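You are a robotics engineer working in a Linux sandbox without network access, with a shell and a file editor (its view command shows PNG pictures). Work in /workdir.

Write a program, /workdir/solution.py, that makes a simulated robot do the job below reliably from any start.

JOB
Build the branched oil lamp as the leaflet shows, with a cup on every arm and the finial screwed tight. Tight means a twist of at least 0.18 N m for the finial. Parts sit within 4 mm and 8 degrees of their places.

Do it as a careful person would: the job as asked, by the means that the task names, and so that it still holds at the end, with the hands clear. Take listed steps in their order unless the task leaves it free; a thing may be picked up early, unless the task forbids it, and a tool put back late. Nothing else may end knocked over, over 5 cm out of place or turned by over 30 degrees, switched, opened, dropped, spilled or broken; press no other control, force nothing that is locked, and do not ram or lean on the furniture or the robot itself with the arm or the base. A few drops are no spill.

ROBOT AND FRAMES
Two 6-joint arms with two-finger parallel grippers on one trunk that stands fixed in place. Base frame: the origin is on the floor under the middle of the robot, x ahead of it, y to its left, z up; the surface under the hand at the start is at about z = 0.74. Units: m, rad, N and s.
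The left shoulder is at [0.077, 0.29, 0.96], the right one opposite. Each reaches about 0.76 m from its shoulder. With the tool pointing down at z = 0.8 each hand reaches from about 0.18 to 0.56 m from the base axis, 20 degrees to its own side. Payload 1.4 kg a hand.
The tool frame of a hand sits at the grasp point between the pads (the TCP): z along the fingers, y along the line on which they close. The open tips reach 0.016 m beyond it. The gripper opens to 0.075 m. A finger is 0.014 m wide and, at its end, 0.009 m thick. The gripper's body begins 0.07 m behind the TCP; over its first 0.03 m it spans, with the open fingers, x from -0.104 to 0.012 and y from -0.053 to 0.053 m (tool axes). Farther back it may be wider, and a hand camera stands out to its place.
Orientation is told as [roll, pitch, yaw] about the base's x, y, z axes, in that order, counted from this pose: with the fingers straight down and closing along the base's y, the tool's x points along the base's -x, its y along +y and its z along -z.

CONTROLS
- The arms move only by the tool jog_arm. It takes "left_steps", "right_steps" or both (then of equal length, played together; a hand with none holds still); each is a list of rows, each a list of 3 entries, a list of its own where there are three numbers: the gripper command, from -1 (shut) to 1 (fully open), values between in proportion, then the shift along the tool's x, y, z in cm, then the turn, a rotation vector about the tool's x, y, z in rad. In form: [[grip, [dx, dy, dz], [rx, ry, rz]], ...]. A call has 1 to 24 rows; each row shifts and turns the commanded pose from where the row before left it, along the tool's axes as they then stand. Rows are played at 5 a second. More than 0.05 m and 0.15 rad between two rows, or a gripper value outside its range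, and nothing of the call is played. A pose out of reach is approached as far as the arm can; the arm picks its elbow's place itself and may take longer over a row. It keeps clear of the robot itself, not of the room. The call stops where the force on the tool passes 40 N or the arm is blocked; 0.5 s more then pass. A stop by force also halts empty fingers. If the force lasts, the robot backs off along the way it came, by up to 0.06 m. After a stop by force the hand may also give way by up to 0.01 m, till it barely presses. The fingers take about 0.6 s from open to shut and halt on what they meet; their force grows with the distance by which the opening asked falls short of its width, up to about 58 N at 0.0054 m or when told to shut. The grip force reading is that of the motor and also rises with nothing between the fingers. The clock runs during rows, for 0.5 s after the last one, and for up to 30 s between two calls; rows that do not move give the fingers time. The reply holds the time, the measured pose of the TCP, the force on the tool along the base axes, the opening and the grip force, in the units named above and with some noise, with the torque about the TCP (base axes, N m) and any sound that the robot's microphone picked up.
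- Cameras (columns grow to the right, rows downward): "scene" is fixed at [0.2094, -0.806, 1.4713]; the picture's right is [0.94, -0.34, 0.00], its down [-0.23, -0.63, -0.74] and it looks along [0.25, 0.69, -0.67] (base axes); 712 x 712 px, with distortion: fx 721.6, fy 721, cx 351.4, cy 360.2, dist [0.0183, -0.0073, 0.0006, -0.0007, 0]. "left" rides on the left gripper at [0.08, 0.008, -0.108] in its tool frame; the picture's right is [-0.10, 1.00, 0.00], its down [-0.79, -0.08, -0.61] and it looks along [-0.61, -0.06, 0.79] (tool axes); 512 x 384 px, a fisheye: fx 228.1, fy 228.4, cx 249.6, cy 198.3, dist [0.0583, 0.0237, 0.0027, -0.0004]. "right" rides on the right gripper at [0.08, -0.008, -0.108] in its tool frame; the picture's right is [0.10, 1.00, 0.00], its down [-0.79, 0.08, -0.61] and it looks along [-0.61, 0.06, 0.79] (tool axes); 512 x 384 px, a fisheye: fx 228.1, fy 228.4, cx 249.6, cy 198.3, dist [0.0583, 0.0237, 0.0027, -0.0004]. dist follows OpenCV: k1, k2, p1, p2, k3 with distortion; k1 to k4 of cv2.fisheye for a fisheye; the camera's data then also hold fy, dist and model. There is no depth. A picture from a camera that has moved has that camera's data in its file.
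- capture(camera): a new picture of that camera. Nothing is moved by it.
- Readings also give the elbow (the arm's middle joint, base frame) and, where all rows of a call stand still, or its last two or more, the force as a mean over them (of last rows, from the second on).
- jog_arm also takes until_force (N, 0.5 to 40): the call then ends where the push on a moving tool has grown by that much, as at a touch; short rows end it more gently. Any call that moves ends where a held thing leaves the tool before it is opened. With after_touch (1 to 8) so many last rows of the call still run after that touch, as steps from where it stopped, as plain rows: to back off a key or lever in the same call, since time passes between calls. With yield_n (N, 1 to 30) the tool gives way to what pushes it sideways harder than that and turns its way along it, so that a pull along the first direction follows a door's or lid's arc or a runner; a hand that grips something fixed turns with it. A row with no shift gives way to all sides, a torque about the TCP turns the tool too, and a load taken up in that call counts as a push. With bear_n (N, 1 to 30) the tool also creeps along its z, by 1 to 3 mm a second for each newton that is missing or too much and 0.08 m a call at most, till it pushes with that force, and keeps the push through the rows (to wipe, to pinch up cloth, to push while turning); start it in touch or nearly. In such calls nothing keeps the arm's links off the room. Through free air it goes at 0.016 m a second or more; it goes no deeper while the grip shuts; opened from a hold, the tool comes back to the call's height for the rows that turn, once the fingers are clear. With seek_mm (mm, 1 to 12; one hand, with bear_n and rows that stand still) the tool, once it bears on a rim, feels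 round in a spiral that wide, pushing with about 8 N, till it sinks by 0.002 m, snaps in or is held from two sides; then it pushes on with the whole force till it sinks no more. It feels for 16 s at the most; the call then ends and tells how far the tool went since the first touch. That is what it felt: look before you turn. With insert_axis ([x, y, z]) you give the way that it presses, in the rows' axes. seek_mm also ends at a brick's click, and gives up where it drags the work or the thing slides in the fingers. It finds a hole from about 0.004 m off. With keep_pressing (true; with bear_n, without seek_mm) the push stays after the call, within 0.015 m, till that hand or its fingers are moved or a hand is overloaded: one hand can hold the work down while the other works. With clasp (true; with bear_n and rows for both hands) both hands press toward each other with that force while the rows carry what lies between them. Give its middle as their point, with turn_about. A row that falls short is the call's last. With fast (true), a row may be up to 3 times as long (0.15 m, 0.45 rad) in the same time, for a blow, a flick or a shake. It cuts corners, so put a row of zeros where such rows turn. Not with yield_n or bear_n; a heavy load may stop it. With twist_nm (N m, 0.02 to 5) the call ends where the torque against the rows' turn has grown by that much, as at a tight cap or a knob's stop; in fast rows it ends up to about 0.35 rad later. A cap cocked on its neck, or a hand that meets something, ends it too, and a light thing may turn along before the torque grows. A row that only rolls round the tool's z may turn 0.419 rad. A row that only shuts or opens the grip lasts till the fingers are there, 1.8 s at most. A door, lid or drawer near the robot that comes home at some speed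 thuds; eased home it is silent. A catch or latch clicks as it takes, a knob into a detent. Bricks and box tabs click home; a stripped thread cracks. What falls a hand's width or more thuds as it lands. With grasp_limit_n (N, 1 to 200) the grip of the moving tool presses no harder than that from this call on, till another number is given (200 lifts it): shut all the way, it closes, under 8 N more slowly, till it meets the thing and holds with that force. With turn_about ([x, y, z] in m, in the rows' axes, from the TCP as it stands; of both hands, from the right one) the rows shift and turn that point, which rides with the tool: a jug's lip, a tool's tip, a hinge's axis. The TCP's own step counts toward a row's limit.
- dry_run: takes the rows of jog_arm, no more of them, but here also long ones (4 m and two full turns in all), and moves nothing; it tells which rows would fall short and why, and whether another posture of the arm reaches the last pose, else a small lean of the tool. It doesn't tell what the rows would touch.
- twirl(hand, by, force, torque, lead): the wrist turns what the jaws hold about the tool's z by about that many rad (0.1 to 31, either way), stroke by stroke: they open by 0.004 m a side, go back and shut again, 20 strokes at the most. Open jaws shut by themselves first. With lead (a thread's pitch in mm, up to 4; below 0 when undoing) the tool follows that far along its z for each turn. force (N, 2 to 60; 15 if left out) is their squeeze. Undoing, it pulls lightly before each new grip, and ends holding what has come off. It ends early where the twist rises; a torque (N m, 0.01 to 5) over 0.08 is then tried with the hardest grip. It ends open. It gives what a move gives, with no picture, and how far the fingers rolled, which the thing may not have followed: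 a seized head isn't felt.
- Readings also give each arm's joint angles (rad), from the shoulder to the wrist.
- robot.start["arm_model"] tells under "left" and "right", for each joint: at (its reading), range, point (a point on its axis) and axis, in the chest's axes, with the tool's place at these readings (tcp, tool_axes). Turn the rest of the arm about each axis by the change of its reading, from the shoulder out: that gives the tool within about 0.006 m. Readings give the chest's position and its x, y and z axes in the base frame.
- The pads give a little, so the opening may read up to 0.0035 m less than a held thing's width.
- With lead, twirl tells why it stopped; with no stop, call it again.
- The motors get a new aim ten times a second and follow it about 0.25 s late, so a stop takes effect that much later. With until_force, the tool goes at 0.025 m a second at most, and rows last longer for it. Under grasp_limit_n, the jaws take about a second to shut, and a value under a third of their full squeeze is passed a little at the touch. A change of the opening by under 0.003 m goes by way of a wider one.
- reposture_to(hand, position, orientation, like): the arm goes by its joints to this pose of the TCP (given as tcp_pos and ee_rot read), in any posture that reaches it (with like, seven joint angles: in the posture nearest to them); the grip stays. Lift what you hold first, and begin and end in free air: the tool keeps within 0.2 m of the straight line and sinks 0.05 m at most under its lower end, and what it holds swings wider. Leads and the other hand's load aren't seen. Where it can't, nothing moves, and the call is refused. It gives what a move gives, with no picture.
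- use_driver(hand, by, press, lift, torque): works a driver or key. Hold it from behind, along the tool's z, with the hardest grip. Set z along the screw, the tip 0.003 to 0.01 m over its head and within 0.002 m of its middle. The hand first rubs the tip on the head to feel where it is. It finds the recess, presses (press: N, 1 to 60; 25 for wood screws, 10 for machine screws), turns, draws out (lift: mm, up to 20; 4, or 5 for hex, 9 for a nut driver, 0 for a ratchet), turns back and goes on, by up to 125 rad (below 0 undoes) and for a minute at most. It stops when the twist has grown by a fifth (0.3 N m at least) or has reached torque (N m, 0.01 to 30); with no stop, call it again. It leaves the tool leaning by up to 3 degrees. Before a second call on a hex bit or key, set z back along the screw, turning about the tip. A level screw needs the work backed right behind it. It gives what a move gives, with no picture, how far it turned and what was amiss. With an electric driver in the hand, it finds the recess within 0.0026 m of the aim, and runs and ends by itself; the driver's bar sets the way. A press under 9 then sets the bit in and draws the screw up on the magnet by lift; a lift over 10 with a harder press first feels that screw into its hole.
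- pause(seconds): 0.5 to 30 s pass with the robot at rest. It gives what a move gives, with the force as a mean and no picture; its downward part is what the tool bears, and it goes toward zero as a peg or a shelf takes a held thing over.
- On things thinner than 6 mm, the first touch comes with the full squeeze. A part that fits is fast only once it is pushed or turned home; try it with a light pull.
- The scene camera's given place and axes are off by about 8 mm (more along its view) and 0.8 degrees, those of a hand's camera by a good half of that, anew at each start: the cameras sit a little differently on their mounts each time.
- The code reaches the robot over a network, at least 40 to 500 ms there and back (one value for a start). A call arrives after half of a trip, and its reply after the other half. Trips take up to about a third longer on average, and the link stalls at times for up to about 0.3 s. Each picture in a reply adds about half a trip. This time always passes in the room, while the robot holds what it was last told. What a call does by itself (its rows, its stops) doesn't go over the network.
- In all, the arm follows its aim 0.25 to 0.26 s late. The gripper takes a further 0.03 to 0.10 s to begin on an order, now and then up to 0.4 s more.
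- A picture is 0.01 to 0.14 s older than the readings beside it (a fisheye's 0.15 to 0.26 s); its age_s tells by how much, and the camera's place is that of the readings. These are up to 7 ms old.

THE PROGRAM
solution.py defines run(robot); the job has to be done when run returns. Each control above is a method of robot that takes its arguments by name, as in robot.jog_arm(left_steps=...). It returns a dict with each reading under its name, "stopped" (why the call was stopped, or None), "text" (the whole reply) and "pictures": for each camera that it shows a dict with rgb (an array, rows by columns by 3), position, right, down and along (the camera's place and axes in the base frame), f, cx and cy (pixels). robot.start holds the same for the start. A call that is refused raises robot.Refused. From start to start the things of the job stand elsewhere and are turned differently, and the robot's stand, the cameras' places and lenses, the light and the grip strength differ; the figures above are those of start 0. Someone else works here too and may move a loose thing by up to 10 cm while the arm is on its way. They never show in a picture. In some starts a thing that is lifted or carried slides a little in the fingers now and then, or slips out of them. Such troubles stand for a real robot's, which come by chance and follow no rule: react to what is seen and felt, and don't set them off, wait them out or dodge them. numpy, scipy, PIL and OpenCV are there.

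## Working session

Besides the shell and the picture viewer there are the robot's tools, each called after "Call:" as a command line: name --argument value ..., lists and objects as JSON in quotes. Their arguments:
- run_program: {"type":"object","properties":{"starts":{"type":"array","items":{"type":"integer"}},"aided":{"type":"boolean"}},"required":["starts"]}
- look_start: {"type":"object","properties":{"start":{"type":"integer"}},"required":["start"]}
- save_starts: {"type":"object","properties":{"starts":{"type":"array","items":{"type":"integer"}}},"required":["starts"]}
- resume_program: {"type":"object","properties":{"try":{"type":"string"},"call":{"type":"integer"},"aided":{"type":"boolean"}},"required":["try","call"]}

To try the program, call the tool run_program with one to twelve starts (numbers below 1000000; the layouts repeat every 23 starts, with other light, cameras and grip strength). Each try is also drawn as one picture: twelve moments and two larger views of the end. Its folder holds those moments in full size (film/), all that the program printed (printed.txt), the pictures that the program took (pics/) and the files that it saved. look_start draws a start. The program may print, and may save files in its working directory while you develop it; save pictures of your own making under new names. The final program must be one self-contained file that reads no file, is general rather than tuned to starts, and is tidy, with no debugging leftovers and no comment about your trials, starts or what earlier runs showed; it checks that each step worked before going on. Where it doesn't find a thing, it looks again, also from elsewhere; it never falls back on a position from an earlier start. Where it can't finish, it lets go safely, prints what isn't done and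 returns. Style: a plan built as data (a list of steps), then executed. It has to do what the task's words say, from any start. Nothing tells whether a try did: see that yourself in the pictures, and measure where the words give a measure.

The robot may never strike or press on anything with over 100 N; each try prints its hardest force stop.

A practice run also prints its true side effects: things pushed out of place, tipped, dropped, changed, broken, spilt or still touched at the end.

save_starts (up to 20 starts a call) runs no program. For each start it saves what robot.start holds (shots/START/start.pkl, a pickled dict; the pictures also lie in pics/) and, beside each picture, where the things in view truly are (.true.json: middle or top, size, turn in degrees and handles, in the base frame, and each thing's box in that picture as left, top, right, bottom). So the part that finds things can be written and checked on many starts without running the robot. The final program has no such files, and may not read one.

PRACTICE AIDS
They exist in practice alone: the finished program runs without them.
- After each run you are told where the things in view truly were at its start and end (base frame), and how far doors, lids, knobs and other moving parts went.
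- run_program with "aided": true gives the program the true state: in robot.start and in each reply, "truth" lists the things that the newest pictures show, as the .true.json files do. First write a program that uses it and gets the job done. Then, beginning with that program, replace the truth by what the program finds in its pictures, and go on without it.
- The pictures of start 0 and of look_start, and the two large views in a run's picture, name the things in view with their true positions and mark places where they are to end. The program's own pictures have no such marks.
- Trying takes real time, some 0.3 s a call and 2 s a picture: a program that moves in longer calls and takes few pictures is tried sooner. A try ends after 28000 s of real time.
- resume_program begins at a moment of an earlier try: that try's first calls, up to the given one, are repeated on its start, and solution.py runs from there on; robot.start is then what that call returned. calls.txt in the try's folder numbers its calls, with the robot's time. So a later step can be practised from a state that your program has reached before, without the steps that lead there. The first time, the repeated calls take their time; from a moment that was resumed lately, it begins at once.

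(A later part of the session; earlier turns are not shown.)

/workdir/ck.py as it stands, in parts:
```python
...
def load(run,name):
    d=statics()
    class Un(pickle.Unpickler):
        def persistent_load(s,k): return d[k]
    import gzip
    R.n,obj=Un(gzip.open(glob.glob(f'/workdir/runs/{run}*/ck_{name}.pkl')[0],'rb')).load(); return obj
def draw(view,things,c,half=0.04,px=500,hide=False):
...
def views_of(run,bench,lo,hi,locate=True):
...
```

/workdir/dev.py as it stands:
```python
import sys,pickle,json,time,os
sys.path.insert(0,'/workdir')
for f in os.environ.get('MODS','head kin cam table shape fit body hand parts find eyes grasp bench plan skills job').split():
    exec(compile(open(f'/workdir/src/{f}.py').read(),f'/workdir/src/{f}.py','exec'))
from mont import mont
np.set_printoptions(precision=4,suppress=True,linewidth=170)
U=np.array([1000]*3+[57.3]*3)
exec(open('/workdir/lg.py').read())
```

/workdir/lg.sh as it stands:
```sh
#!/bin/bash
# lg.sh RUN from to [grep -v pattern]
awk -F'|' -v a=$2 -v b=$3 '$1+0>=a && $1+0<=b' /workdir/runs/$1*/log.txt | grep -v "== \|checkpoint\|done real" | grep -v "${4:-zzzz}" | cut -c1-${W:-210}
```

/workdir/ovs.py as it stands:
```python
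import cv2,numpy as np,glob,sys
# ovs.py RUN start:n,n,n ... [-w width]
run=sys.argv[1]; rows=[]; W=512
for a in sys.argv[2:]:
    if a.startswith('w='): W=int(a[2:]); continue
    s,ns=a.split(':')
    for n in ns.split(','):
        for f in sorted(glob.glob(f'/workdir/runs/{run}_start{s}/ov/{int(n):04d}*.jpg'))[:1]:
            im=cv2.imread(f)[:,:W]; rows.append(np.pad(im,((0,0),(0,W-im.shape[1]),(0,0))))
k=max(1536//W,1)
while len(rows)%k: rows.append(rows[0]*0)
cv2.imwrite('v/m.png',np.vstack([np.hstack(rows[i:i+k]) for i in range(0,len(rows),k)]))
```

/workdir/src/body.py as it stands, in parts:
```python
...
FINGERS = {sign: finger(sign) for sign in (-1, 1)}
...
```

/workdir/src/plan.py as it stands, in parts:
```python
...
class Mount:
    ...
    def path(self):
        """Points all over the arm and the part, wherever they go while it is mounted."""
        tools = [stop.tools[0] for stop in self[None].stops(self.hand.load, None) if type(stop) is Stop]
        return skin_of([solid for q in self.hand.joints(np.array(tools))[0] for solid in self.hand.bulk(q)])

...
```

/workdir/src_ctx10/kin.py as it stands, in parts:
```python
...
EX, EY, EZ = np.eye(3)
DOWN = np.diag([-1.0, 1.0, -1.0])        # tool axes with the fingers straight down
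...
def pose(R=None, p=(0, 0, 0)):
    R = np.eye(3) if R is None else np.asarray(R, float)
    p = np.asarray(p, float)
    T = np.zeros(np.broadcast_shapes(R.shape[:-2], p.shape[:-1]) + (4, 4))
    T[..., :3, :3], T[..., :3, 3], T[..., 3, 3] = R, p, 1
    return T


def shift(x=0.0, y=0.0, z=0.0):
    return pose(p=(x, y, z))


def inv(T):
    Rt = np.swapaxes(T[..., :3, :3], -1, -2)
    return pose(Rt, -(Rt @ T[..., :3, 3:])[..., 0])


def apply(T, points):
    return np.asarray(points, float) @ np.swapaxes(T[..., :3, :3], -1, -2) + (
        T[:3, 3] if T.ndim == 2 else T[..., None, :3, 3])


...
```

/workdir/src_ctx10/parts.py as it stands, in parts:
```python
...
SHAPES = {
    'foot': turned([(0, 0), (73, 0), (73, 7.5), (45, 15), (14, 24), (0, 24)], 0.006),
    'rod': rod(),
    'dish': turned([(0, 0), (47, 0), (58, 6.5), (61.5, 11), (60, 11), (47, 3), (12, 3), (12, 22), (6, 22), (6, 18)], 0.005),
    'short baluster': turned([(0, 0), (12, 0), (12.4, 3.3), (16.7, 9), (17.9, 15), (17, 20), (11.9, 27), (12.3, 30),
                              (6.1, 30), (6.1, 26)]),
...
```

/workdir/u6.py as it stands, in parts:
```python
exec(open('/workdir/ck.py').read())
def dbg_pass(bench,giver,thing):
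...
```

```bash
cd /workdir; cat v/u3.txt; for s in 28; do echo "#### $s"; awk '/> finial/{p=1} p' runs/024_start$s/log.txt | grep -v "settle\|glide\|== \|  fit" | cut -c1-190 | sed 's/  */ /g' | head -110; done
```

```text
3    VP right span 0.22 elev 31 az 161 cpu 0.1
4    VP right span 0.20 elev 35 az 238 cpu 0.1
  0   -   35/1.2 | 41/0.9 44/0.7 |   -   62/1.3 | 49/0.9 50/0.7
 15   -   74/1.2 | 46/0.8 36/0.7 |   -   46/1.3 | 50/0.9 50/0.7
 30   -   68/1.2 | 50/0.8 32/0.7 |   -   43/1.3 | 50/0.8 50/0.7
 45   -   63/1.1 | 50/0.7 36/0.7 |   -   44/1.3 | 50/0.8 50/0.7
 60 37/1.4 78/1.2 | 50/0.7 36/0.7 | 44/2.3 56/1.3 | 50/0.8 50/0.7
 75 42/2.1 33/1.2 | 50/0.7 41/0.7 | 35/2.1 48/1.3 | 50/0.7 50/0.7
 90 38/2.0 39/1.2 | 50/0.7 44/0.7 | 56/1.8 54/1.3 | 50/0.8 50/0.7
105 37/2.0 60/1.1 | 49/0.7 47/0.7 | 32/1.8 41/1.3 | 50/0.7 50/0.7
120 44/2.0 33/1.2 | 50/0.6 47/0.6 | 49/1.8 46/1.3 | 50/0.8 50/0.7
135 42/2.0 43/1.1 | 50/0.7 44/0.6 | 31/1.7 55/1.2 | 50/0.7 50/0.7
150  3/2.1 45/1.4 | 50/0.7 46/0.6 | 42/1.9 58/1.4 | 50/0.7 50/0.7
165   -     -   | 50/0.7 38/0.6 | 39/1.8 33/1.9 | 50/0.8 50/0.7
180   -     -   | 50/0.7 39/0.6 | 18/2.0 53/1.9 | 50/0.8 50/0.7
195 46/1.4   -   | 50/0.7 40/0.6 |  1/2.6 40/1.9 | 50/0.8 50/0.7
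210   -    5/2.1 | 50/0.7 41/0.6 |   -   39/1.8 | 50/0.8 50/0.7
225   -   34/2.2 | 50/0.8 40/0.6 |   -   44/2.0 | 50/0.9 50/0.7
240   -   32/2.2 | 46/0.9 42/0.6 |   -   56/1.9 | 50/0.9 50/0.7
255   -   36/2.1 | 33/0.9 42/0.6 |   -   50/2.1 | 46/0.9 50/0.7
270   -   42/1.6 | 50/1.0 35/0.6 |   -   99/1.6 | 39/1.0 50/0.7
285   -   37/1.2 | 22/1.1 46/0.6 |   -   51/1.2 | 27/1.0 50/0.7
300   -   42/1.2 | 23/1.1 47/0.6 |   -   45/1.3 | 16/1.1 50/0.7
315   -   51/1.1 | 24/1.0 48/0.6 |   -   44/1.3 | 22/1.0 50/0.7
330   -   57/1.1 | 28/1.0 45/0.7 |   -   32/1.3 | 43/1.0 50/0.7
345   -   38/1.1 | 23/1.0 44/0.7 |   -   60/1.4 | 47/1.0 50/0.7
#### 28
```

```bash
cd /workdir; ls runs/ | tail -12; for s in 28; do echo "#### $s"; awk '/== mount finial/{p=1} p' runs/024_start$s/log.txt | grep -v "settle\|glide\|== \|  fit" | cut -c1-190 | sed 's/  */ /g' | head -110; done
```

```text
023_start33
023_start38
024_start24
024_start25
024_start26
024_start27
024_start28
024_start29
024_start33
024_start38
mock
tmp
#### 28
387|802 plan_direct right finial[ 380. -475. 762.] cpu 0.3 59
387|802 plan_direct left finial[ 380. -475. 762.] cpu 0.1 0
387|802 > pick right finial[ 380. -475. 762.] grasp pinch [0. 0. 7.] z [-0. -0. -1.] d 10.9
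396|828 width 26.4 of 27.4
398|830 plan_direct right finial[ 382. -477. 803.] cpu 0.0 0
398|830 plan_pass right finial[ 382. -477. 803.] cpu 0.1 False
398|830 plan_stagings right finial[ 382. -477. 803.] cpu 0.1 50
398|830 > put_down right
406|844 plan_direct right finial[ 367. -449. 762.] cpu 0.3 54
406|844 plan_direct left finial[ 367. -449. 762.] cpu 0.1 0
406|844 > pick right finial[ 367. -449. 762.] grasp pinch [0. 0. 7.] z [-0. -0. -1.] d 10.8
414|866 width 26.2 of 27.4
416|867 plan_direct right finial[ 368. -451. 804.] cpu 0.0 0
416|867 plan_pass right finial[ 368. -451. 804.] cpu 0.1 False
416|867 plan_stagings right finial[ 368. -451. 804.] cpu 0.1 50
416|867 > put_down right
425|884 plan_direct right finial[ 357. -442. 762.] cpu 0.3 85
425|884 plan_direct left finial[ 357. -442. 762.] cpu 0.1 0
425|884 > pick right finial[ 357. -442. 762.] grasp pinch [0. 0. 7.] z [-0. -0. -1.] d 11.0
434|908 width 25.8 of 27.4
436|910 plan_direct right finial[ 360. -443. 803.] cpu 0.0 0
436|910 plan_pass right finial[ 360. -443. 803.] cpu 0.1 False
436|910 plan_stagings right finial[ 360. -443. 803.] cpu 0.1 50
436|910 > put_down right
445|927 plan_direct right finial[ 353. -434. 762.] cpu 0.3 32
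445|927 plan_direct left finial[ 353. -434. 762.] cpu 0.1 0
445|927 > pick right finial[ 353. -434. 762.] grasp pinch [0. 0. 7.] z [-0. -0. -1.] d 10.7
452|945 width 26.2 of 27.4
454|946 plan_direct right finial[ 354. -435. 802.] cpu 0.0 0
454|946 plan_pass right finial[ 354. -435. 802.] cpu 0.1 False
454|946 plan_stagings right finial[ 354. -435. 802.] cpu 0.1 50
454|946 > put_down right
462|961 plan_direct right finial[ 348. -424. 763.] cpu 0.3 46
462|961 plan_direct left finial[ 348. -424. 763.] cpu 0.1 0
462|961 > pick right finial[ 348. -424. 763.] grasp pinch [0. 0. 7.] z [-0. -0. -1.] d 10.9
470|980 width 26.1 of 27.4
472|981 plan_direct right finial[ 350. -426. 803.] cpu 0.0 0
472|981 plan_pass right finial[ 350. -426. 803.] cpu 0.1 False
472|981 plan_stagings right finial[ 350. -426. 803.] cpu 0.1 50
472|981 > put_down right
481|997 plan_direct right finial[ 346. -423. 762.] cpu 0.3 41
481|997 plan_direct left finial[ 346. -423. 762.] cpu 0.1 0
481|997 > pick right finial[ 346. -423. 762.] grasp pinch [0. 0. 7.] z [-0. -0. -1.] d 10.9
488|1016 width 25.8 of 27.4
490|1017 plan_direct right finial[ 348. -428. 801.] cpu 0.0 0
490|1017 plan_pass right finial[ 348. -428. 801.] cpu 0.1 False
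490|1017 plan_stagings right finial[ 348. -428. 801.] cpu 0.1 50
490|1017 > put_down right
498|1032 plan_direct right finial[ 343. -412. 762.] cpu 0.4 128
498|1032 plan_direct left finial[ 343. -412. 762.] cpu 0.1 0
498|1032 > pick right finial[ 343. -412. 762.] grasp pinch [0. 0. 7.] z [-0. -0. -1.] d 11.2
505|1050 width 25.8 of 27.4
507|1051 plan_direct right finial[ 347. -415. 803.] cpu 0.0 0
507|1051 plan_pass right finial[ 347. -415. 803.] cpu 0.1 False
507|1051 plan_stagings right finial[ 347. -415. 803.] cpu 0.1 50
507|1051 > put_down right
515|1066 checkpoint 515 real 805 wait 711 cpu 59
515|1066 Traceback (most recent call last):
 File "solution.py", line 2988, in g
 try: step(*a)
 ~~~~^^^^
 File "solution.py", line 2742, in mount
 raise Trouble(f'the {kind} does not get to its seat')
<run_path>.Trouble: the finial does not get to its seat

During handling of the above exception, another exception occurred:

Traceback (most recent call last):
 File "solution.py", line 2911, in run
 try: main(R)
 ~~~~^^^
 File "solution.py", line 3006, in main
 undone=carry_out(bench,[(n,logged(bench,n,s),a) for n,s,a in plan])
 File "solution.py", line 2781, in carry_out
 step(bench, *arguments)
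 ~~~~^^^^^^^^^^^^^^^^^^^
 File "solution.py", line 2991, in g
 if START in STACK_ONLY and 'finial' in name and bench.mounted('bowl') and not bench.held() and R.n>n+60: raise RuntimeError('finial failed')
 ^^^^^^^^^^^^^^^^^^^^^^^^^^^^^^^^^^^
RuntimeError: finial failed

515|1066 end real 805 wait 711 cpu 59
```

```bash
cd /workdir; W=200 ./lg.sh 024_start28 387 418 | head -40; python3 ovs.py 024 28:398,416,436,454 29:398 w=256; cat ck.py | head -30; cat why.py
```

```text
387|802   fit bowl [-0.3 -0.3 -0.2 -0.2  0.1 -0.3] l=0.58 s=0.66/186,0.70/253 loc [0, 0]
387|802   sits [-0.14  0.09 -0.83 -0.46  0.03  1.09]
387|802    true off [('foot', array([  0.2,   0. , -96.8])), ('bowl', None)]
387|802   plan_direct right finial[ 380. -475.  762.] cpu 0.3 59
387|802   plan_direct left finial[ 380. -475.  762.] cpu 0.1 0
387|802  > pick right finial[ 380. -475.  762.] grasp pinch [0. 0. 7.] z [-0. -0. -1.] d 10.9
391|814   fit finial [-0.  0. -0.  0. -0.  0.] l=0.50 s=0.45/112 loc [1]
392|818    settle [ 0.1 -0.2 -0.8]
393|818   fit finial [ 0. -0. -0.  0. -0. -0.] l=0.52 s=0.48/111 loc [1]
395|826    settle [ 0.2 -0.3 -1.7] [-0.3  0.1 -0.2]
396|828   width 26.4 of 27.4
397|830    glide [1.3 0.6 1. ] F [-5.  3. -3.] w 26.4
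398|830   fit finial [ 0.  -0.   0.  -0.4 -0.2  0. ] l=0.76 s=0.68/69 loc [1]
398|830   plan_direct right finial[ 382. -477.  803.] cpu 0.0 0
398|830   plan_pass right finial[ 382. -477.  803.] cpu 0.1 False
398|830   plan_stagings right finial[ 382. -477.  803.] cpu 0.1 50
398|830  > put_down right
400|835   fit finial [-0.1  0.   0.   0.3  0.   0. ] l=0.83 s=0.79/68 loc [1]
401|840    settle [-0.  -0.8 -1.4]
402|841    glide [-1.1  0.9 -1. ] F [0. 0. 0.] w 26.4
403|842    glide [-0.3 -0.8 -0. ] F [ 1.  0. -0.] w 26.4
405|844    glide [ 0.7 -0.5 -1.5] F [ 1.  0. -1.] w 34.1
406|844   fit finial [-0.  0. -0. -0. -0. -0.] l=0.58 s=0.54/100 loc [1]
406|844   plan_direct right finial[ 367. -449.  762.] cpu 0.3 54
406|844   plan_direct left finial[ 367. -449.  762.] cpu 0.1 0
406|844  > pick right finial[ 367. -449.  762.] grasp pinch [0. 0. 7.] z [-0. -0. -1.] d 10.8
410|855   fit finial [-0.  -0.2 -0.  -0.  -0.   0. ] l=0.52 s=0.48/112 loc [1]
411|860    settle [ 0.2 -0.4 -0.7]
412|860   fit finial [ 0.  0.  0. -0. -0. -0.] l=0.53 s=0.54/111 loc [1]
413|864    settle [-0.  -0.  -1.1]
414|866   width 26.2 of 27.4
415|867    glide [ 1.9 -0.8  0.5] F [-1. -1. -2.] w 26.2
416|867   fit finial [-0.   0.  -0.1  0.2  0.1  0. ] l=0.79 s=0.77/66 loc [1]
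416|867   plan_direct right finial[ 368. -451.  804.] cpu 0.0 0
416|867   plan_pass right finial[ 368. -451.  804.] cpu 0.1 False
416|867   plan_stagings right finial[ 368. -451.  804.] cpu 0.1 50
416|867  > put_down right
exec(open('/workdir/dev.py').read())
import glob
_cwd=os.getcwd(); os.makedirs('/workdir/runs/tmp',exist_ok=True); os.chdir('/workdir/runs/tmp')
exec(open('/workdir/exp/dbg.py').read()); LOGF=sys.stdout
class _R: n=0; t=0; wait=0
R=_R()
def load(run,name):
    d=statics()
    class Un(pickle.Unpickler):
        def persistent_load(s,k): return d[k]
    import gzip
    R.n,obj=Un(gzip.open(glob.glob(f'/workdir/runs/{run}*/ck_{name}.pkl')[0],'rb')).load(); return obj
def draw(view,things,c,half=0.04,px=500,hide=False):
    c=apply(inv(view.at),c); z=unit(c); y=unit(EY-z*(z@EY)); x=np.cross(y,z)
    u,w=np.meshgrid(*[np.linspace(-half,half,px)]*2)
    im=cv2.remap(view.rgb,view.lens.project(c+u[...,None]*x+w[...,None]*y).astype(np.float32),None,cv2.INTER_CUBIC)
    for (shape,at),col in zip(things,[(0,255,0),(0,255,255),(255,0,255),(255,255,255)]*9):
        T=inv(view.at)@at; eye=inv(T)[:3,3]; e=shape.edges
        facing=np.einsum('nki,ni->nk',e[:,2:],unit(eye-e[:,0])); k=(facing[:,0]*facing[:,1]<0)|(shape.sharp&(facing.min(1)>0.2))
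        d=apply(T,e[k,0]); d=d*(np.linalg.norm(c)/(d@z))[:,None]
        for a,b in ((np.c_[d@x,d@y]+half)*(px-1)/2/half).round().astype(int):
            if 0<=a<px-1 and 0<=b<px-1: im[b:b+2,a:a+2]=col
    return im
def views_of(run,bench,lo,hi,locate=True):
    d=glob.glob(f'/workdir/runs/{run}*')[0]; out=[]
    for e in pickle.load(open(d+'/views.pkl','rb')):
        if lo<=e['n']<=hi:
            im=cv2.imread(f"{d}/views/{e['n']:04d}.png",-1); h=[h for h in bench.hands if h.side==e['side']][0]
            v=View({'rgb':im[...,2::-1].copy()},h.lens,e['at'],e['side']); v.hidden=im[...,3]<255; v.q=e['q']; v.n=e['n']; v.information=spread(2,0.4)
            if locate: bench.eyes.map.locate(v)
exec(open('/workdir/mock.py').read().split("if __name__")[0])
LOGF=sys.stdout; M=Mock()
def fresh(n):
    global N,BENCH,STAT,M
    N=n; M=Mock(); STAT={}; BENCH=Bench(M); BENCH.survey(); return BENCH
def nearest(b,xy): return min(b.things,key=lambda t:np.linalg.norm(t.middle[:2]-xy))
def why(b,hand,thing,firm=False):
    g=Grasps.drawn(thing.kind,b.rng,firm,thing.place); stops=taking(b,hand,thing,g); idx=np.arange(len(g)); out=[len(idx)]
    for s in stops: idx=idx[np.isfinite(s.strain(idx,0)+0*idx)]; out.append(len(idx))
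    idx=idx[:1500]; out.append('|')
    if len(idx):
      for name,o in (('table',Obstacles()),('fixed',b.fixed),('self',Obstacles((skin_of([thing.solid]),0))),('others',Obstacles((skin_of(b.solids([thing])),0)))):
        r=np.min([Stop(hand,s.tools,s.width,o).room(idx) for s in stops[:3]],0); out.append('%s %d(%.1f)'%(name,(r>Stop.LEAST).sum(),r.max()*1e3))
      for s in stops:
        if len(idx): idx=idx[s.room(idx)>Stop.LEAST]
        out.append(len(idx))
    builtins.print(N,hand.side,thing.kind,thing.middle.round(3),*out)
def plot(b,extra=(),S=700):
    im=np.full((int(0.7*S),int(1.4*S),3),255,np.uint8); px=lambda p:np.c_[(0.7-p[:,1])*S,(0.85-p[:,0])*S].round().astype(np.int32)
    P=b.clutter.points; P=P[P[:,2].argsort()]
    for (u,v),z in zip(px(P),P[:,2]): g=int(np.clip(220-(z-TABLE)*1000,0,255)); cv2.circle(im,(int(u),int(v)),1,(g,g,g),-1)
    for t in b.things:
        c={'foot':(0,150,150),'cup':(0,0,255),'long arm':(255,0,0),'short arm':(255,0,255)}.get(t.kind,(200,140,0))
        for u,v in px(skin_of([t.solid])): cv2.circle(im,(int(u),int(v)),0,c,-1)
    for p in extra:
        for u,v in px(p): cv2.circle(im,(int(u),int(v)),0,(0,200,0),-1)
    cv2.putText(im,str(N),(3,14),0,0.5,(0,0,0),1); return im
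```

```bash
cd /workdir; for s in 26 27 38; do echo "#### $s"; awk '/== mount finial/{p=1} p' runs/024_start$s/log.txt | grep -v "settle\|glide\|== \|  fit\|plan_\|put_down" | cut -c1-200 | sed 's/  */ /g' | head -40; done
```

```text
#### 26
309|648 > pick right finial[524. -96. 762.] grasp pinch [0. 0. 7.] z [-0. -0. -1.] d 12.1
321|685 width 25.6 of 27.4
323|687 > seat right finial pivot -0.00 drop 0.000 tilt 3
323|687 > finial right pinch [1.28 2.41 7.14] depth 15.534839865339604 planned [ 1.92 0.39 -3.54 -0.87 2.72 0.08]
331|706 off [ 3.81 4.49 11.19 0.2 -0.88 -0.13]
340|730 off [ 1.15 1.49 4.42 -0.24 0.08 -0.01]
341|734 in hand [ 1.17 0.11 -2.62 0.09 2.59 0.08] tool [ 1.37 -0.93 242.77] tilt [ 2.16 -1.33] F [ 0.3 -0.1 -0.9] T [0.01, -0.03, -0.01] w 25.6 q6 -104 []
342|736 tap [3.43 4.92] [3.1 4.51 0.8 ]
343|738 tap [-3.43 -4.92] [-2.98 -5.57 1.01]
344|740 tap [3.43 4.92] [ 3.24 2.46 -0.03]
345|742 tap [-3.43 -4.92] [-3.38 -6.25 0.09]
346|744 tap [0. 0.] [ 0.5 -1.44 -0.52]
347|746 tap [-0.52 0.47] [ 1.34 0.29 -2.45]
347|746 found True tool [ 2.2 -0.61 238.39] tilt [ 2.94 -1.32] F [1. 1.4 5.6] T [-0.22, 0.19, -0.05] w 25.4 q6 -104 []
348|750 pressed 6.588702976206506 tool [ 1.81 -0.6 238.02] tilt [ 2.6 -1.5] F [0.7 1.1 2.9] T [-0.06, 0.0, 0.05] w 25.6 q6 -104 []
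350|750 FIN set over bowl [-1.28 0.81 7.96] tilt [-0.28 0.02]
351|753 stroke 0 1 off [ 2.02 0.4 -0.03] yawlag 0.4 tool [ 1.39 0.2 237.81] tilt [ 0.31 -2.79] F [-1.9 -1.5 1.1] T [-0.07, 0.13, 0.05] w 25.5 q6 -49 []
352|755 stroke 0 2 off [ 4.02 -0.14 0. ] yawlag 0.4 tool [ 2.65 0.3 237.64] tilt [-1.75 -2.08] F [-2.4 -2. 1.2] T [0.13, 0.01, 0.05] w 25.6 q6 2 []
353|758 stroke 0 3 off [ 4.02 -2.28 0.31] yawlag 0.2 tool [ 2.79 -0.87 237.74] tilt [-1.59 0.56] F [2.9 3.2 4.8] T [-0.21, 0.05, 0.03] w 25.6 q6 53 []
354|762 eased off [ 3.82 -2.47 0.62] tool [ 2.59 -1.06 238.05] tilt [-1.64 0.58] F [-0.9 0.2 -0.6] T [-0.06, 0.01, -0.03] w 25.6 q6 53 []
355|763 pulled [-0.42 0.27 0.44] tool [ 2.17 -0.79 238.49] tilt [-2.89 -0.07] F [-2.6 -1.9 -4.9] T [0.27, -0.21, -0.03] w 25.7 q6 53 []
357|768 back [-0.04 -0.17 -0.08]
361|780 returned off [-1.81 -0.97 -0.45] tool [ -1.5 -0.89 236.99] tilt [ 2.2 -1.7] F [-1.5 -0.2 -1.2] T [-0.01, 0.02, -0.03] w 40.7 q6 -104 []
363|780 FIN open 0 turned 3.0 over bowl [-1.97 1.2 4.55] tilt [-1.5 -0.06]
364|782 regrip 20 off [-0.79 0.38 -0.7 ] tool [ -1.87 0.6 236.74] tilt [ 2.42 -1.37] F [-0.5 -0.3 0.4] T [0.09, -0.03, 0.06] w 26.4 q6 -104 []
365|784 stroke 1 1 off [ 1.83 2.02 -0.47] yawlag 0.5 tool [ -0.19 1.96 236.76] tilt [ 0.55 -2.81] F [6.8 4.6 3.3] T [-0.1, 0.27, 0.05] w 26.4 q6 -49 []
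366|787 stroke 1 2 off [ 3.84 0.47 -0.27] yawlag 0.5 tool [ 1.08 1.04 236.77] tilt [-1.23 -1.62] F [-0.8 -1.8 0.8] T [0.11, 0.03, 0.06] w 26.4 q6 2 []
367|790 stroke 1 3 off [ 4.03 -2.19 -0.26] yawlag 0.2 tool [ 1.4 -0.65 236.57] tilt [-1.64 0.45] F [3.2 1.2 1.2] T [0.01, -0.03, 0.06] w 26.4 q6 53 []
368|794 eased off [ 4.23 -2.1 -0.45] tool [ 1.61 -0.55 236.38] tilt [-1.64 0.45] F [0.8 0.6 0.6] T [0.09, -0.09, -0.02] w 26.3 q6 53 []
369|795 pulled [-0.49 -0.14 0.58] tool [ 1.12 -0.69 236.96] tilt [-2.54 0.01] F [-3.5 -2.8 -4.5] T [0.23, -0.11, 0.0] w 26.4 q6 53 []
371|800 back [-0.31 -0.1 -0.11]
375|811 returned off [-1.14 -1.07 -0.1 ] tool [ -2.22 -0.85 236.73] tilt [ 2.3 -1.63] F [-0.3 0.8 0.7] T [0.01, -0.02, 0.01] w 40.2 q6 -104 []
376|813 regrip 20 off [-0.16 -0.2 -1.82] tool [ -1.24 0.01 235.01] tilt [ 2.4 -1.35] F [0.6 0.6 0.7] T [0.02, -0.1, -0.02] w 26.4 q6 -104 []
377|816 stroke 2 1 off [ 1.71 0.75 -1.68] yawlag 0.6 tool [ -0.31 0.69 234.95] tilt [ 0.31 -2.67] F [-2.1 -0.7 0. ] T [-0.04, -0.03, 0.05] w 26.4 q6 -49 []
378|818 stroke 2 2 off [ 3.8 0.2 -1.63] yawlag 0.2 tool [ 1.04 0.77 234.81] tilt [-1.43 -1.62] F [-3.1 -2.6 0.9] T [0.04, -0.08, 0.03] w 26.4 q6 2 []
379|821 stroke 2 3 off [ 3.47 -2.29 -1.39] yawlag 0.1 tool [ 0.84 -0.74 234.85] tilt [-1.45 0.68] F [3.3 1.1 0.7] T [-0.01, 0.02, 0.08] w 26.4 q6 53 []
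380|825 eased off [ 3.93 -2.68 -1.72] tool [ 1.31 -1.14 234.52] tilt [-1.34 0.63] F [0.1 0.5 0.7] T [0.03, -0.11, -0.04] w 26.5 q6 53 []
384|836 returned off [-2.03 -1.68 -1.36] tool [ -3.11 -1.46 234.88] tilt [ 2.39 -1.83] F [-0.8 -1. -0.5] T [0.0, -0.04, -0.01] w 40.4 q6 -104 []
386|836 FIN open 2 turned 9.0 over bowl [-2.22 1.45 4.01] tilt [-0.37 0.06]
387|838 regrip 20 off [-0.42 -0.11 -0.33] tool [ -2.04 0.24 235.92] tilt [ 2.59 -1.42] F [-1. -0.6 -0.6] T [0.1, -0.18, -0.02] w 26.3 q6 -104 []
#### 27
452|1046 > pick right finial[ 533. -277. 762.] grasp pinch [0. 0. 7.] z [-0. -0. -1.] d 11.5
461|1074 width 26.2 of 27.4
463|1076 > seat right finial pivot -0.00 drop 0.000 tilt 1
463|1076 > finial right pinch [-5.22 0.14 6.97] depth 17.298724891420463 planned [ 5.3 -0.68 -5.77 -1. -0.3 0.39]
470|1095 off [-0.73 4.42 8.72 -0.29 0.94 -0.11]
476|1111 off [ 0.4 -0.93 9.81 0.22 -3. -0.02]
478|1119 in hand [ 3.25 -0.97 -2.74 -0.99 1.27 0.39] tool [ 3.07 -0.86 242.09] tilt [ 0.34 -1.41] F [-0.2 -0.3 -0.1] T [0.01, 0.0, -0.03] w 26.2 q6 -106 []
479|1121 tap [3.57 4.82] [3.97 5.44 0.53]
480|1124 tap [-3.57 -4.82] [-2.43 -4.35 0.41]
481|1126 tap [3.57 4.82] [ 4.28 5.61 -0.03]
482|1128 tap [-3.57 -4.82] [-3.35 -6.09 0.14]
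483|1130 tap [0. 0.] [ 0.43 -0.05 -0.51]
484|1132 tap [-0.52 0.47] [ 1.01 -0.27 -0.58]
485|1134 tap [ 0.09 -0.99] [ 1.38 -1.73 -0.44]
486|1137 tap [0.74 0.96] [ 2.04 0.23 -0.63]
487|1139 tap [-1.38 -0.24] [-0.7 0.17 -0.23]
488|1141 tap [ 1.32 -0.84] [ 1.73 0.35 -0.71]
489|1143 tap [-0.45 1.66] [ 0.77 2.49 -0.86]
490|1145 tap [-0.85 -1.64] [-0.02 -1.6 -0.5 ]
491|1147 tap [1.86 0.68] [ 3.41 1.9 -0.69]
492|1150 tap [-1.94 0.8 ] [-1.16 1.7 -0.78]
493|1152 tap [ 0.94 -2. ] [ 3.12 -1.13 -0.78]
494|1154 tap [0.69 2.22] [ 2.5 2.66 -0.86]
495|1156 tap [-2.1 -1.22] [-0.5 -0.83 -0.61]
496|1158 tap [ 2.47 -0.54] [ 3.43 -0.05 -0.91]
497|1160 tap [-1.51 2.14] [-0.84 2.6 -0.66]
498|1163 tap [-0.35 -2.69] [ 1.98 -1.72 -1.01]
499|1165 tap [2.14 1.81] [ 3.71 3.06 -0.96]
500|1167 tap [-2.88 0.12] [-1.55 1.43 -0.82]
500|1167 found False tool [ 1.85 -0.05 239.08] tilt [ 0.86 -1.45] F [3.4 3.7 6.1] T [-0.01, 0.26, -0.01] w 26.2 q6 -105 []
501|1169 tap [0. 0.] [ 1.68 1.52 -0.9 ]
502|1171 tap [-0.52 0.47] [ 1.18 1.84 -0.57]
503|1173 tap [ 0.09 -0.99] [ 2.53 0.06 -0.59]
504|1176 tap [0.74 0.96] [ 3.71 2.61 -0.78]
505|1178 tap [-1.38 -0.24] [ 0.86 1.53 -0.71]
506|1180 tap [ 1.32 -0.84] [ 3.77 1.02 -0.99]
507|1182 tap [-0.45 1.66] [ 1.82 3.48 -0.63]
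508|1184 tap [-0.85 -1.64] [ 2.03 0.24 -0.83]
509|1186 tap [1.86 0.68] [ 3.83 2.99 -1.08]
510|1188 tap [-1.94 0.8 ] [ 0.69 3.39 -0.74]
#### 38
378|874 > pick right finial[ 463. -345. 762.] grasp pinch [0. 0. 7.] z [-0. -0. -1.] d 11.3
386|896 width 25.2 of 27.4
397|917 > pick right finial[ 449. -371. 762.] grasp pinch [0. 0. 7.] z [-0. -0. -1.] d 11.2
406|944 width 26.0 of 27.4
418|970 > pick right finial[ 445. -371. 762.] grasp pinch [0. 0. 7.] z [-0. -0. -1.] d 11.4
425|989 width 26.5 of 27.4
436|1011 > pick right finial[ 439. -374. 762.] grasp pinch [0. 0. 7.] z [-0. -0. -1.] d 11.2
444|1032 width 26.4 of 27.4
455|1052 > pick right finial[ 440. -374. 762.] grasp pinch [0. 0. 7.] z [-0. -0. -1.] d 11.3
462|1070 width 26.2 of 27.4
464|1072 > seat right finial pivot -0.00 drop 0.000 tilt 1
464|1072 > finial right pinch [-1.91 -7.2 7.08] depth 19.110138273517464 planned [ 7.24 0.25 -7.85 -1.05 0.58 2.15]
470|1089 off [-0.87 0.31 9.68 -1.1 0.69 -0.01]
476|1101 off [ 2.17 -2.89 12.22 2.89 -0.54 0. ]
477|1106 in hand [ 4.54 0.11 -5.24 -0.03 2.32 2.17] tool [ 4.32 -1.89 244.41] tilt [ 1.84 -1.53] F [ 0.5 0. -0.6] T [0.0, -0.01, 0.0] w 26.2 q6 -105 []
478|1108 tap [3.37 4.96] [ 3.87 4.33 -0.27]
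479|1110 tap [-3.37 -4.96] [-3.55 -5.98 -0.35]
480|1112 tap [3.37 4.96] [3.59 4.84 0.01]
481|1114 tap [-3.37 -4.96] [-3.05 -5.07 0.12]
482|1116 tap [0. 0.] [ 0.15 -0.28 -0.33]
483|1119 tap [-0.52 0.47] [-0.75 0.51 -0.39]
484|1121 tap [ 0.09 -0.99] [ 0.19 -1.56 -0.21]
485|1123 tap [0.74 0.96] [ 0.37 0.63 -0.21]
486|1125 tap [-1.38 -0.24] [-1.64 -1.17 -0.31]
487|1127 tap [ 1.32 -0.84] [ 0.97 -1.96 -0.21]
488|1129 tap [-0.45 1.66] [-0.47 0.71 -0.22]
489|1132 tap [-0.85 -1.64] [-1.14 -2.47 -0.43]
490|1134 tap [1.86 0.68] [ 1.58 -0.46 -0.44]
491|1136 tap [-1.94 0.8 ] [-3.05 -0.18 -0.21]
492|1138 tap [ 0.94 -2. ] [ 1.1 -3.34 -0.22]
493|1140 tap [0.69 2.22] [ 0.14 1.41 -0.71]
494|1142 tap [-2.1 -1.22] [-2.25 -1.38 -0.23]
495|1144 tap [ 2.47 -0.54] [ 1.59 -2.25 -0.63]
496|1147 tap [-1.51 2.14] [-1.67 1. -0.53]
497|1149 tap [-0.35 -2.69] [-0.44 -3.76 -0.44]
498|1151 tap [2.14 1.81] [ 2.04 -0.08 -0.53]
499|1153 tap [-2.88 0.12] [-2.05 -2.37 -0.55]
499|1153 found False tool [ 1.96 -4.42 240.89] tilt [ 2.59 -1.45] F [3. 2.5 8.6] T [0.11, 0.2, 0.02] w 26.2 q6 -105 []
500|1155 tap [0. 0.] [ 0.06 -2.77 -0.44]
501|1158 tap [-0.52 0.47] [-0.04 -1.96 -0.65]
```

```bash
cd /workdir; W=230 ./lg.sh 024_start26 387 492 "settle\|glide\|== \|  fit\|plan_\|eased\|returned\|stroke [0-9]* [12] " | sed 's/  */ /g; s/tilt \[[^]]*\] F/F/' | head -70
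```

```text
387|838 regrip 20 off [-0.42 -0.11 -0.33] tool [ -2.04 0.24 235.92] F [-1. -0.6 -0.6] T [0.1, -0.18, -0.02] w 26.3 q6 -104 []
390|846 stroke 3 3 off [ 3.79 -1.9 -0.59] yawlag 0.1 tool [ 0.62 -0.22 235.07] F [2.6 1.3 0.5] T [0.02, 0.01, 0.07] w 26.3 q6 53 []
396|863 regrip 20 off [-1.52 1.14 -0.93] tool [ -3.14 1.49 234.73] F [-1.9 -1.8 -0.6] T [0.06, 0.04, 0.01] w 26.2 q6 -104 []
399|871 stroke 4 3 off [ 4.71 -3.16 -0.47] yawlag 0.2 tool [ 1.54 -1.48 234.59] F [6.4 3.7 2.8] T [-0.07, -0.16, 0.01] w 26.1 q6 53 []
406|886 FIN open 4 turned 15.0 over bowl [-1.27 1.02 3.81] tilt [-1.09 0.51]
407|888 regrip 20 off [-0.73 -0.03 0.78] tool [ -2.57 0.55 235.84] F [1. 1.3 0.8] T [0.03, 0.01, -0.01] w 25.9 q6 -104 []
410|896 stroke 5 3 off [ 4.15 -2.47 1.07] yawlag -0.0 tool [ 0.75 -0.56 235.54] F [3.4 1.7 1.9] T [-0.29, 0.03, 0.02] w 25.9 q6 53 []
416|913 regrip 20 off [-1.32 0.27 -0.82] tool [ -3.16 0.84 233.65] F [-2.2 -2.2 -0.4] T [0.1, -0.13, -0.02] w 25.7 q6 -104 []
419|921 stroke 6 3 off [ 4.16 -2.15 -0.25] yawlag -0.3 tool [ 0.77 -0.24 233.62] F [4.3 1.5 1.2] T [-0.16, 0.0, 0.06] w 25.7 q6 54 []
426|936 FIN open 6 turned 21.0 over bowl [0.9 1.03 3.85] tilt [-0.4 -0.25]
427|938 regrip 20 off [-1.35 0.65 0.56] tool [ -1.89 0.97 234.45] F [-0.2 -0.3 0. ] T [0.01, -0.05, -0.03] w 26.5 q6 -104 []
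430|947 stroke 7 3 off [ 4.15 -2.27 0.89] yawlag -0.2 tool [ 2.07 -0.62 234.19] F [3.9 1.2 1.3] T [-0.02, -0.01, 0.05] w 26.5 q6 53 []
436|963 regrip 20 off [-2. 1.23 0.99] tool [ -2.54 1.55 234.28] F [-0.8 -0.8 0.3] T [0.08, -0.05, 0.03] w 26.3 q6 -104 []
439|972 stroke 8 3 off [ 3.76 -1.98 0.87] yawlag 0.0 tool [ 1.67 -0.32 233.57] F [-6. -4.4 0.2] T [-0.01, -0.02, 0.12] w 26.2 q6 53 []
446|987 FIN open 8 turned 27.0 over bowl [0.08 0.21 1.22] tilt [-0.21 -0.47]
447|989 regrip 20 off [-1.84 0.83 0.48] tool [ -1.88 0.46 233.18] F [-1.2 -1. -0.6] T [0.07, -0.13, 0.01] w 26.4 q6 -104 []
450|997 stroke 9 3 off [ 4.55 -2.21 0.82] yawlag -0.1 tool [ 2.97 -1.26 232.93] F [3.5 0.7 0.1] T [0.09, 0.03, 0.06] w 26.4 q6 53 []
456|1014 regrip 20 off [-1.6 1.43 2.56] tool [ -1.64 1.05 234.66] F [0.8 0.4 0.3] T [0.08, 0.03, 0.02] w 26.0 q6 -103 []
459|1022 stroke 10 3 off [ 4.18 -2.31 2.28] yawlag -0.2 tool [ 2.6 -1.36 234.35] F [2.9 1.5 1.1] T [-0.09, -0.04, 0.07] w 26.0 q6 53 []
466|1037 FIN open 10 turned 33.0 over bowl [-1.34 0.81 0.2 ] tilt [ 2.6 -1.81]
467|1039 regrip 20 off [-1.94 0.84 1.83] tool [ -1.83 0.34 233.91] F [0.9 1.3 0.5] T [0.04, -0.04, -0.05] w 26.0 q6 -104 []
470|1047 stroke 11 3 off [ 4.56 -2.24 1.43] yawlag 0.1 tool [ 3.13 -1.41 233.51] F [3.6 0.8 0.7] T [-0.02, 0.0, 0.03] w 26.0 q6 53 []
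476|1064 regrip 20 off [-2.41 1.41 -0.01] tool [ -2.3 0.9 232.06] F [-0.9 -0.8 0.1] T [0.04, 0.0, 0.05] w 26.2 q6 -104 []
479|1072 stroke 12 3 off [ 0.08 -1.25 0.28] yawlag 1.2 tool [ -1.35 -0.42 232.36] F [2.5 1.4 1.2] T [0.02, -0.07, 0.21] w 26.4 q6 52 []
486|1087 FIN open 12 turned 39.0 over bowl [-0.32 0.62 -0.44] tilt [ 1.59 -1.38]
487|1090 regrip 20 off [-2.3 1.42 1.97] tool [ -2. 0.8 234.05] F [0.1 0.4 0.5] T [0.05, 0.04, 0.0] w 26.7 q6 -103 []
489|1095 STOP jog_arm stopped in row 8 (right hand): the held thing left the tool; the comma
489|1095 PRINT mount finial 1 of 1: the finial slipped out of the fingers
```

```bash
cd /workdir; python3 ovs.py 024 38:464,467,470,476 27:463,470,476 26:323,331,340,350,363 w=512
```

```text
(no output)
```

View /workdir/v/m.png

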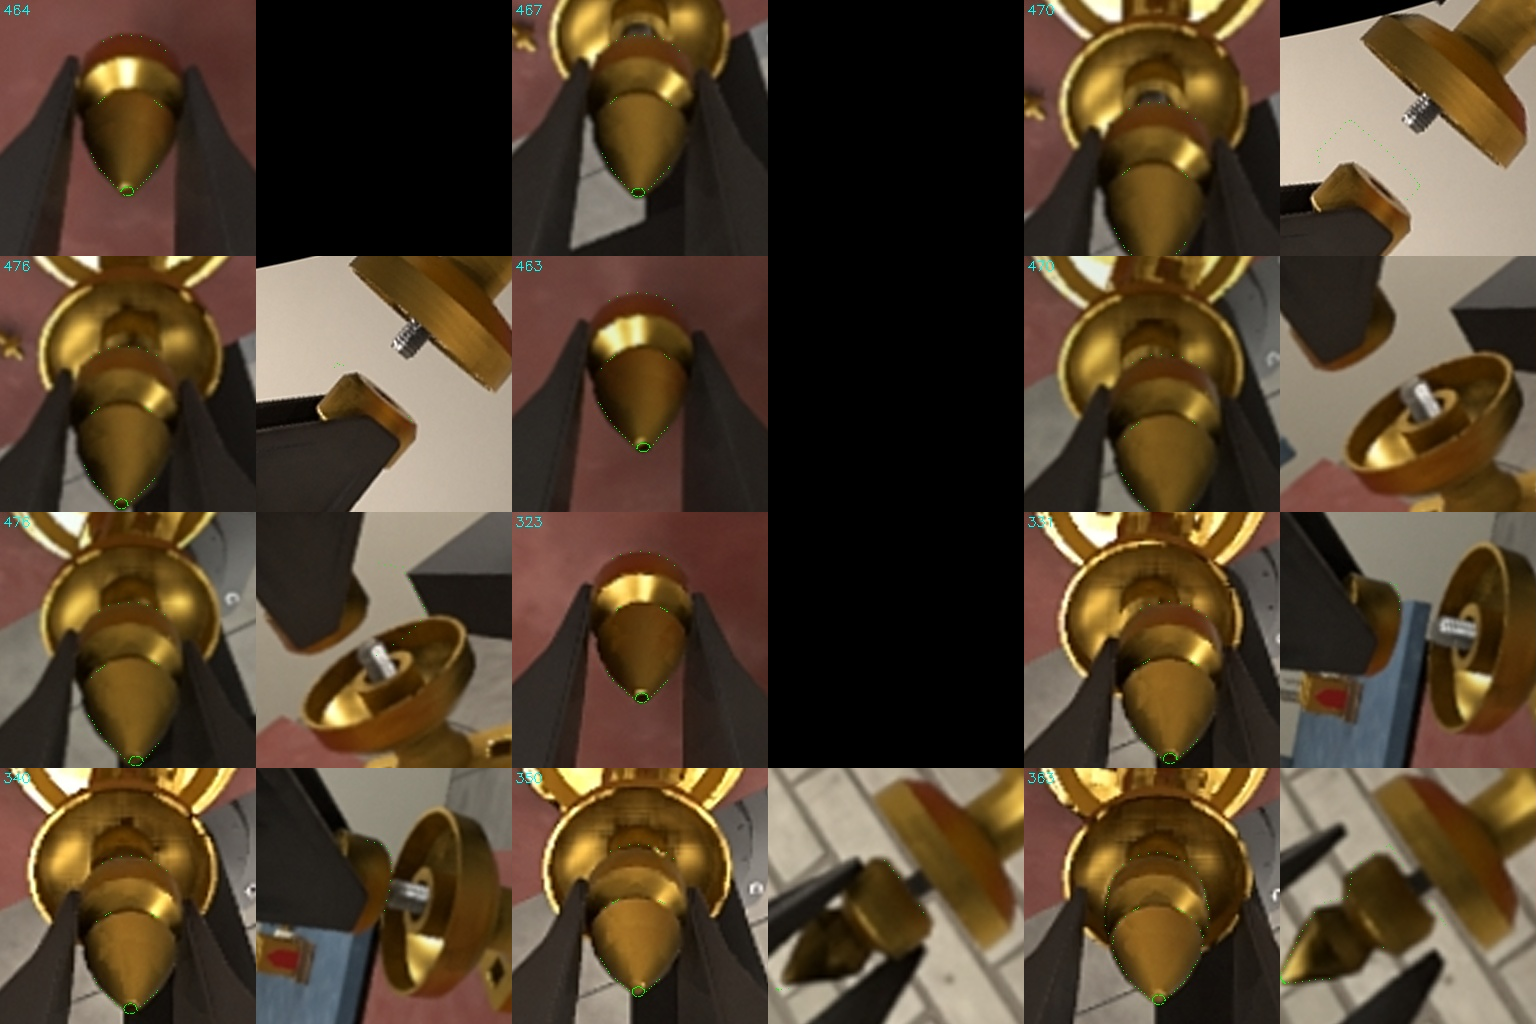

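```bash
cd /workdir; W=230 ./lg.sh 024_start26 476 492 "settle\|== \|  fit\|plan_" | sed 's/  */ /g; s/tilt \[[^]]*\] F/F/'; W=260 ./lg.sh 024_start38 455 478 "glide" | sed 's/  */ /g'; cat > u11.py <<'E'
exec(open('/workdir/ck.py').read())
b,=load('024_start38','553') if 0 else load('024_start38',sorted(os.path.basename(f)[3:-4] for f in glob.glob('/workdir/runs/024_start38/ck_[0-9]*.pkl'))[0])
vs=views_of('024_start38',b,455,477,False); hand=b.hands[1]; rod=b.lamp.guests[0]; ims=[]
last=None
for v in vs:
    if v.side=='right': last=v
    if v.n>=464:
        tool=last.at@inv(hand.linkage.mount); sol=[(FINGERS[s][0],tool@shift(y=s*0.0131)) for s in (-1,1)]
        ims.append(draw(v,sol+[(SHAPES['finial'],tool@shift(z=0.0183)@pose(DOWN))],apply(tool,0.012*EZ),0.035,384)); cv2.putText(ims[-1],'%d %s'%(v.n,v.side),(3,14),0,0.5,(0,255,255),1)
while len(ims)%4: ims.append(ims[0]*0)
cv2.imwrite('/workdir/v/m.png',np.vstack([np.hstack(ims[i:i+4]) for i in range(0,len(ims),4)])[...,::-1])
E
python3 u11.py
```

```text
476|1064 regrip 20 off [-2.41 1.41 -0.01] tool [ -2.3 0.9 232.06] F [-0.9 -0.8 0.1] T [0.04, 0.0, 0.05] w 26.2 q6 -104 []
477|1067 stroke 12 1 off [1.23 2.78 0.03] yawlag 0.2 tool [ 0.4 1.99 232.11] F [-1.9 -1.8 0.2] T [0.09, -0.04, 0.07] w 26.2 q6 -48 []
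478|1070 stroke 12 2 off [4.83 1.36 0.07] yawlag 1.2 tool [ 3.27 1.21 232.15] F [-0.6 -1.8 0.4] T [0.06, 0.03, 0.19] w 26.2 q6 1 []
479|1072 stroke 12 3 off [ 0.08 -1.25 0.28] yawlag 1.2 tool [ -1.35 -0.42 232.36] F [2.5 1.4 1.2] T [0.02, -0.07, 0.21] w 26.4 q6 52 []
480|1076 glide [-0.6 0.5 -0.2] F [0. 0. 1.] w 26.4
480|1076 eased off [-0.49 -0.79 0.05] tool [ -1.92 0.04 232.12] F [0.5 0.4 0.7] T [0.02, -0.07, 0.06] w 26.4 q6 52 []
484|1087 glide [-3.8 0.2 2.2] F [-2. 0. -0.] w 40.4
484|1087 returned off [-3.81 0.16 2.15] tool [ -3.7 -0.35 234.23] F [-2. 0.5 -0.2] T [-0.02, 0.01, 0.01] w 40.4 q6 -103 []
486|1087 FIN open 12 turned 39.0 over bowl [-0.32 0.62 -0.44] tilt [ 1.59 -1.38]
487|1090 regrip 20 off [-2.3 1.42 1.97] tool [ -2. 0.8 234.05] F [0.1 0.4 0.5] T [0.05, 0.04, 0.0] w 26.7 q6 -103 []
488|1093 stroke 13 1 off [1.77 8.05 2.03] yawlag 0.8 tool [ 1.13 7.16 234.1 ] F [-2.5 -1.3 -0.2] T [0.03, -0.15, 0.16] w 25.2 q6 -49 []
489|1095 STOP jog_arm stopped in row 8 (right hand): the held thing left the tool; the comma
489|1095 PRINT mount finial 1 of 1: the finial slipped out of the fingers
455|1052 fit finial [-0.1 0.7 -0. -0. -0. 0. ] l=0.62 s=0.57/111 loc [1]
455|1052 plan_direct right finial[ 440. -374. 762.] cpu 0.3 60
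455|1052 plan_direct left finial[ 440. -374. 762.] cpu 0.1 0
455|1052 > pick right finial[ 440. -374. 762.] grasp pinch [0. 0. 7.] z [-0. -0. -1.] d 11.3
458|1059 fit finial [-0. -0. -0. 0. -0. 0.] l=0.52 s=0.43/111 loc [1]
459|1064 settle [ 0.3 0.3 -1.1]
460|1064 fit finial [-0. 0. -0. 0. 0. -0.] l=0.57 s=0.51/111 loc [1]
461|1068 settle [-0.1 -0.1 0.4]
462|1070 width 26.2 of 27.4
464|1072 fit finial [ 0.2 -0.5 -0.5 -0.1 -0.1 0. ] l=0.82 s=0.77/64 loc [1]
464|1072 plan_direct right finial[ 442. -381. 796.] cpu 0.1 50
464|1072 > seat right finial pivot -0.00 drop 0.000 tilt 1
464|1072 > finial right pinch [-1.91 -7.2 7.08] depth 19.110138273517464 planned [ 7.24 0.25 -7.85 -1.05 0.58 2.15]
467|1084 fit finial [-0.2 0. -0.3 -0.4 -0.1 0. ] l=0.68 s=0.86/64 loc [1]
470|1089 fit finial [-0. 0. 0. -0.1 -0.1 0. ] l=0.21 s=0.87/64,0.00/29 | rod [-0. -0.2 -0.1 0. 0. -0. ] l=0.03 s=0.00/0,0.84/22 loc [0, 1]
470|1089 off [-0.87 0.31 9.68 -1.1 0.69 -0.01]
471|1094 settle [0.3 0.6 0.5]
476|1101 fit finial [ 4.7 0.2 8.7 1.5 2.6 -0.1] l=0.38 s=0.69/66,0.00/6,0.39/35 | rod [ 0.5 0.6 -0. -0. 0. 0. ] l=-0.05 s=0.00/0,0.77/22,0.94/8 loc [0, 0, 1]
476|1101 off [ 2.17 -2.89 12.22 2.89 -0.54 0. ]
477|1106 settle [ 0.3 0.2 -0.2]
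477|1106 in hand [ 4.54 0.11 -5.24 -0.03 2.32 2.17] tool [ 4.32 -1.89 244.41] tilt [ 1.84 -1.53] F [ 0.5 0. -0.6] T [0.0, -0.01, 0.0] w 26.2 q6 -105 []
478|1108 tap [3.37 4.96] [ 3.87 4.33 -0.27]
```

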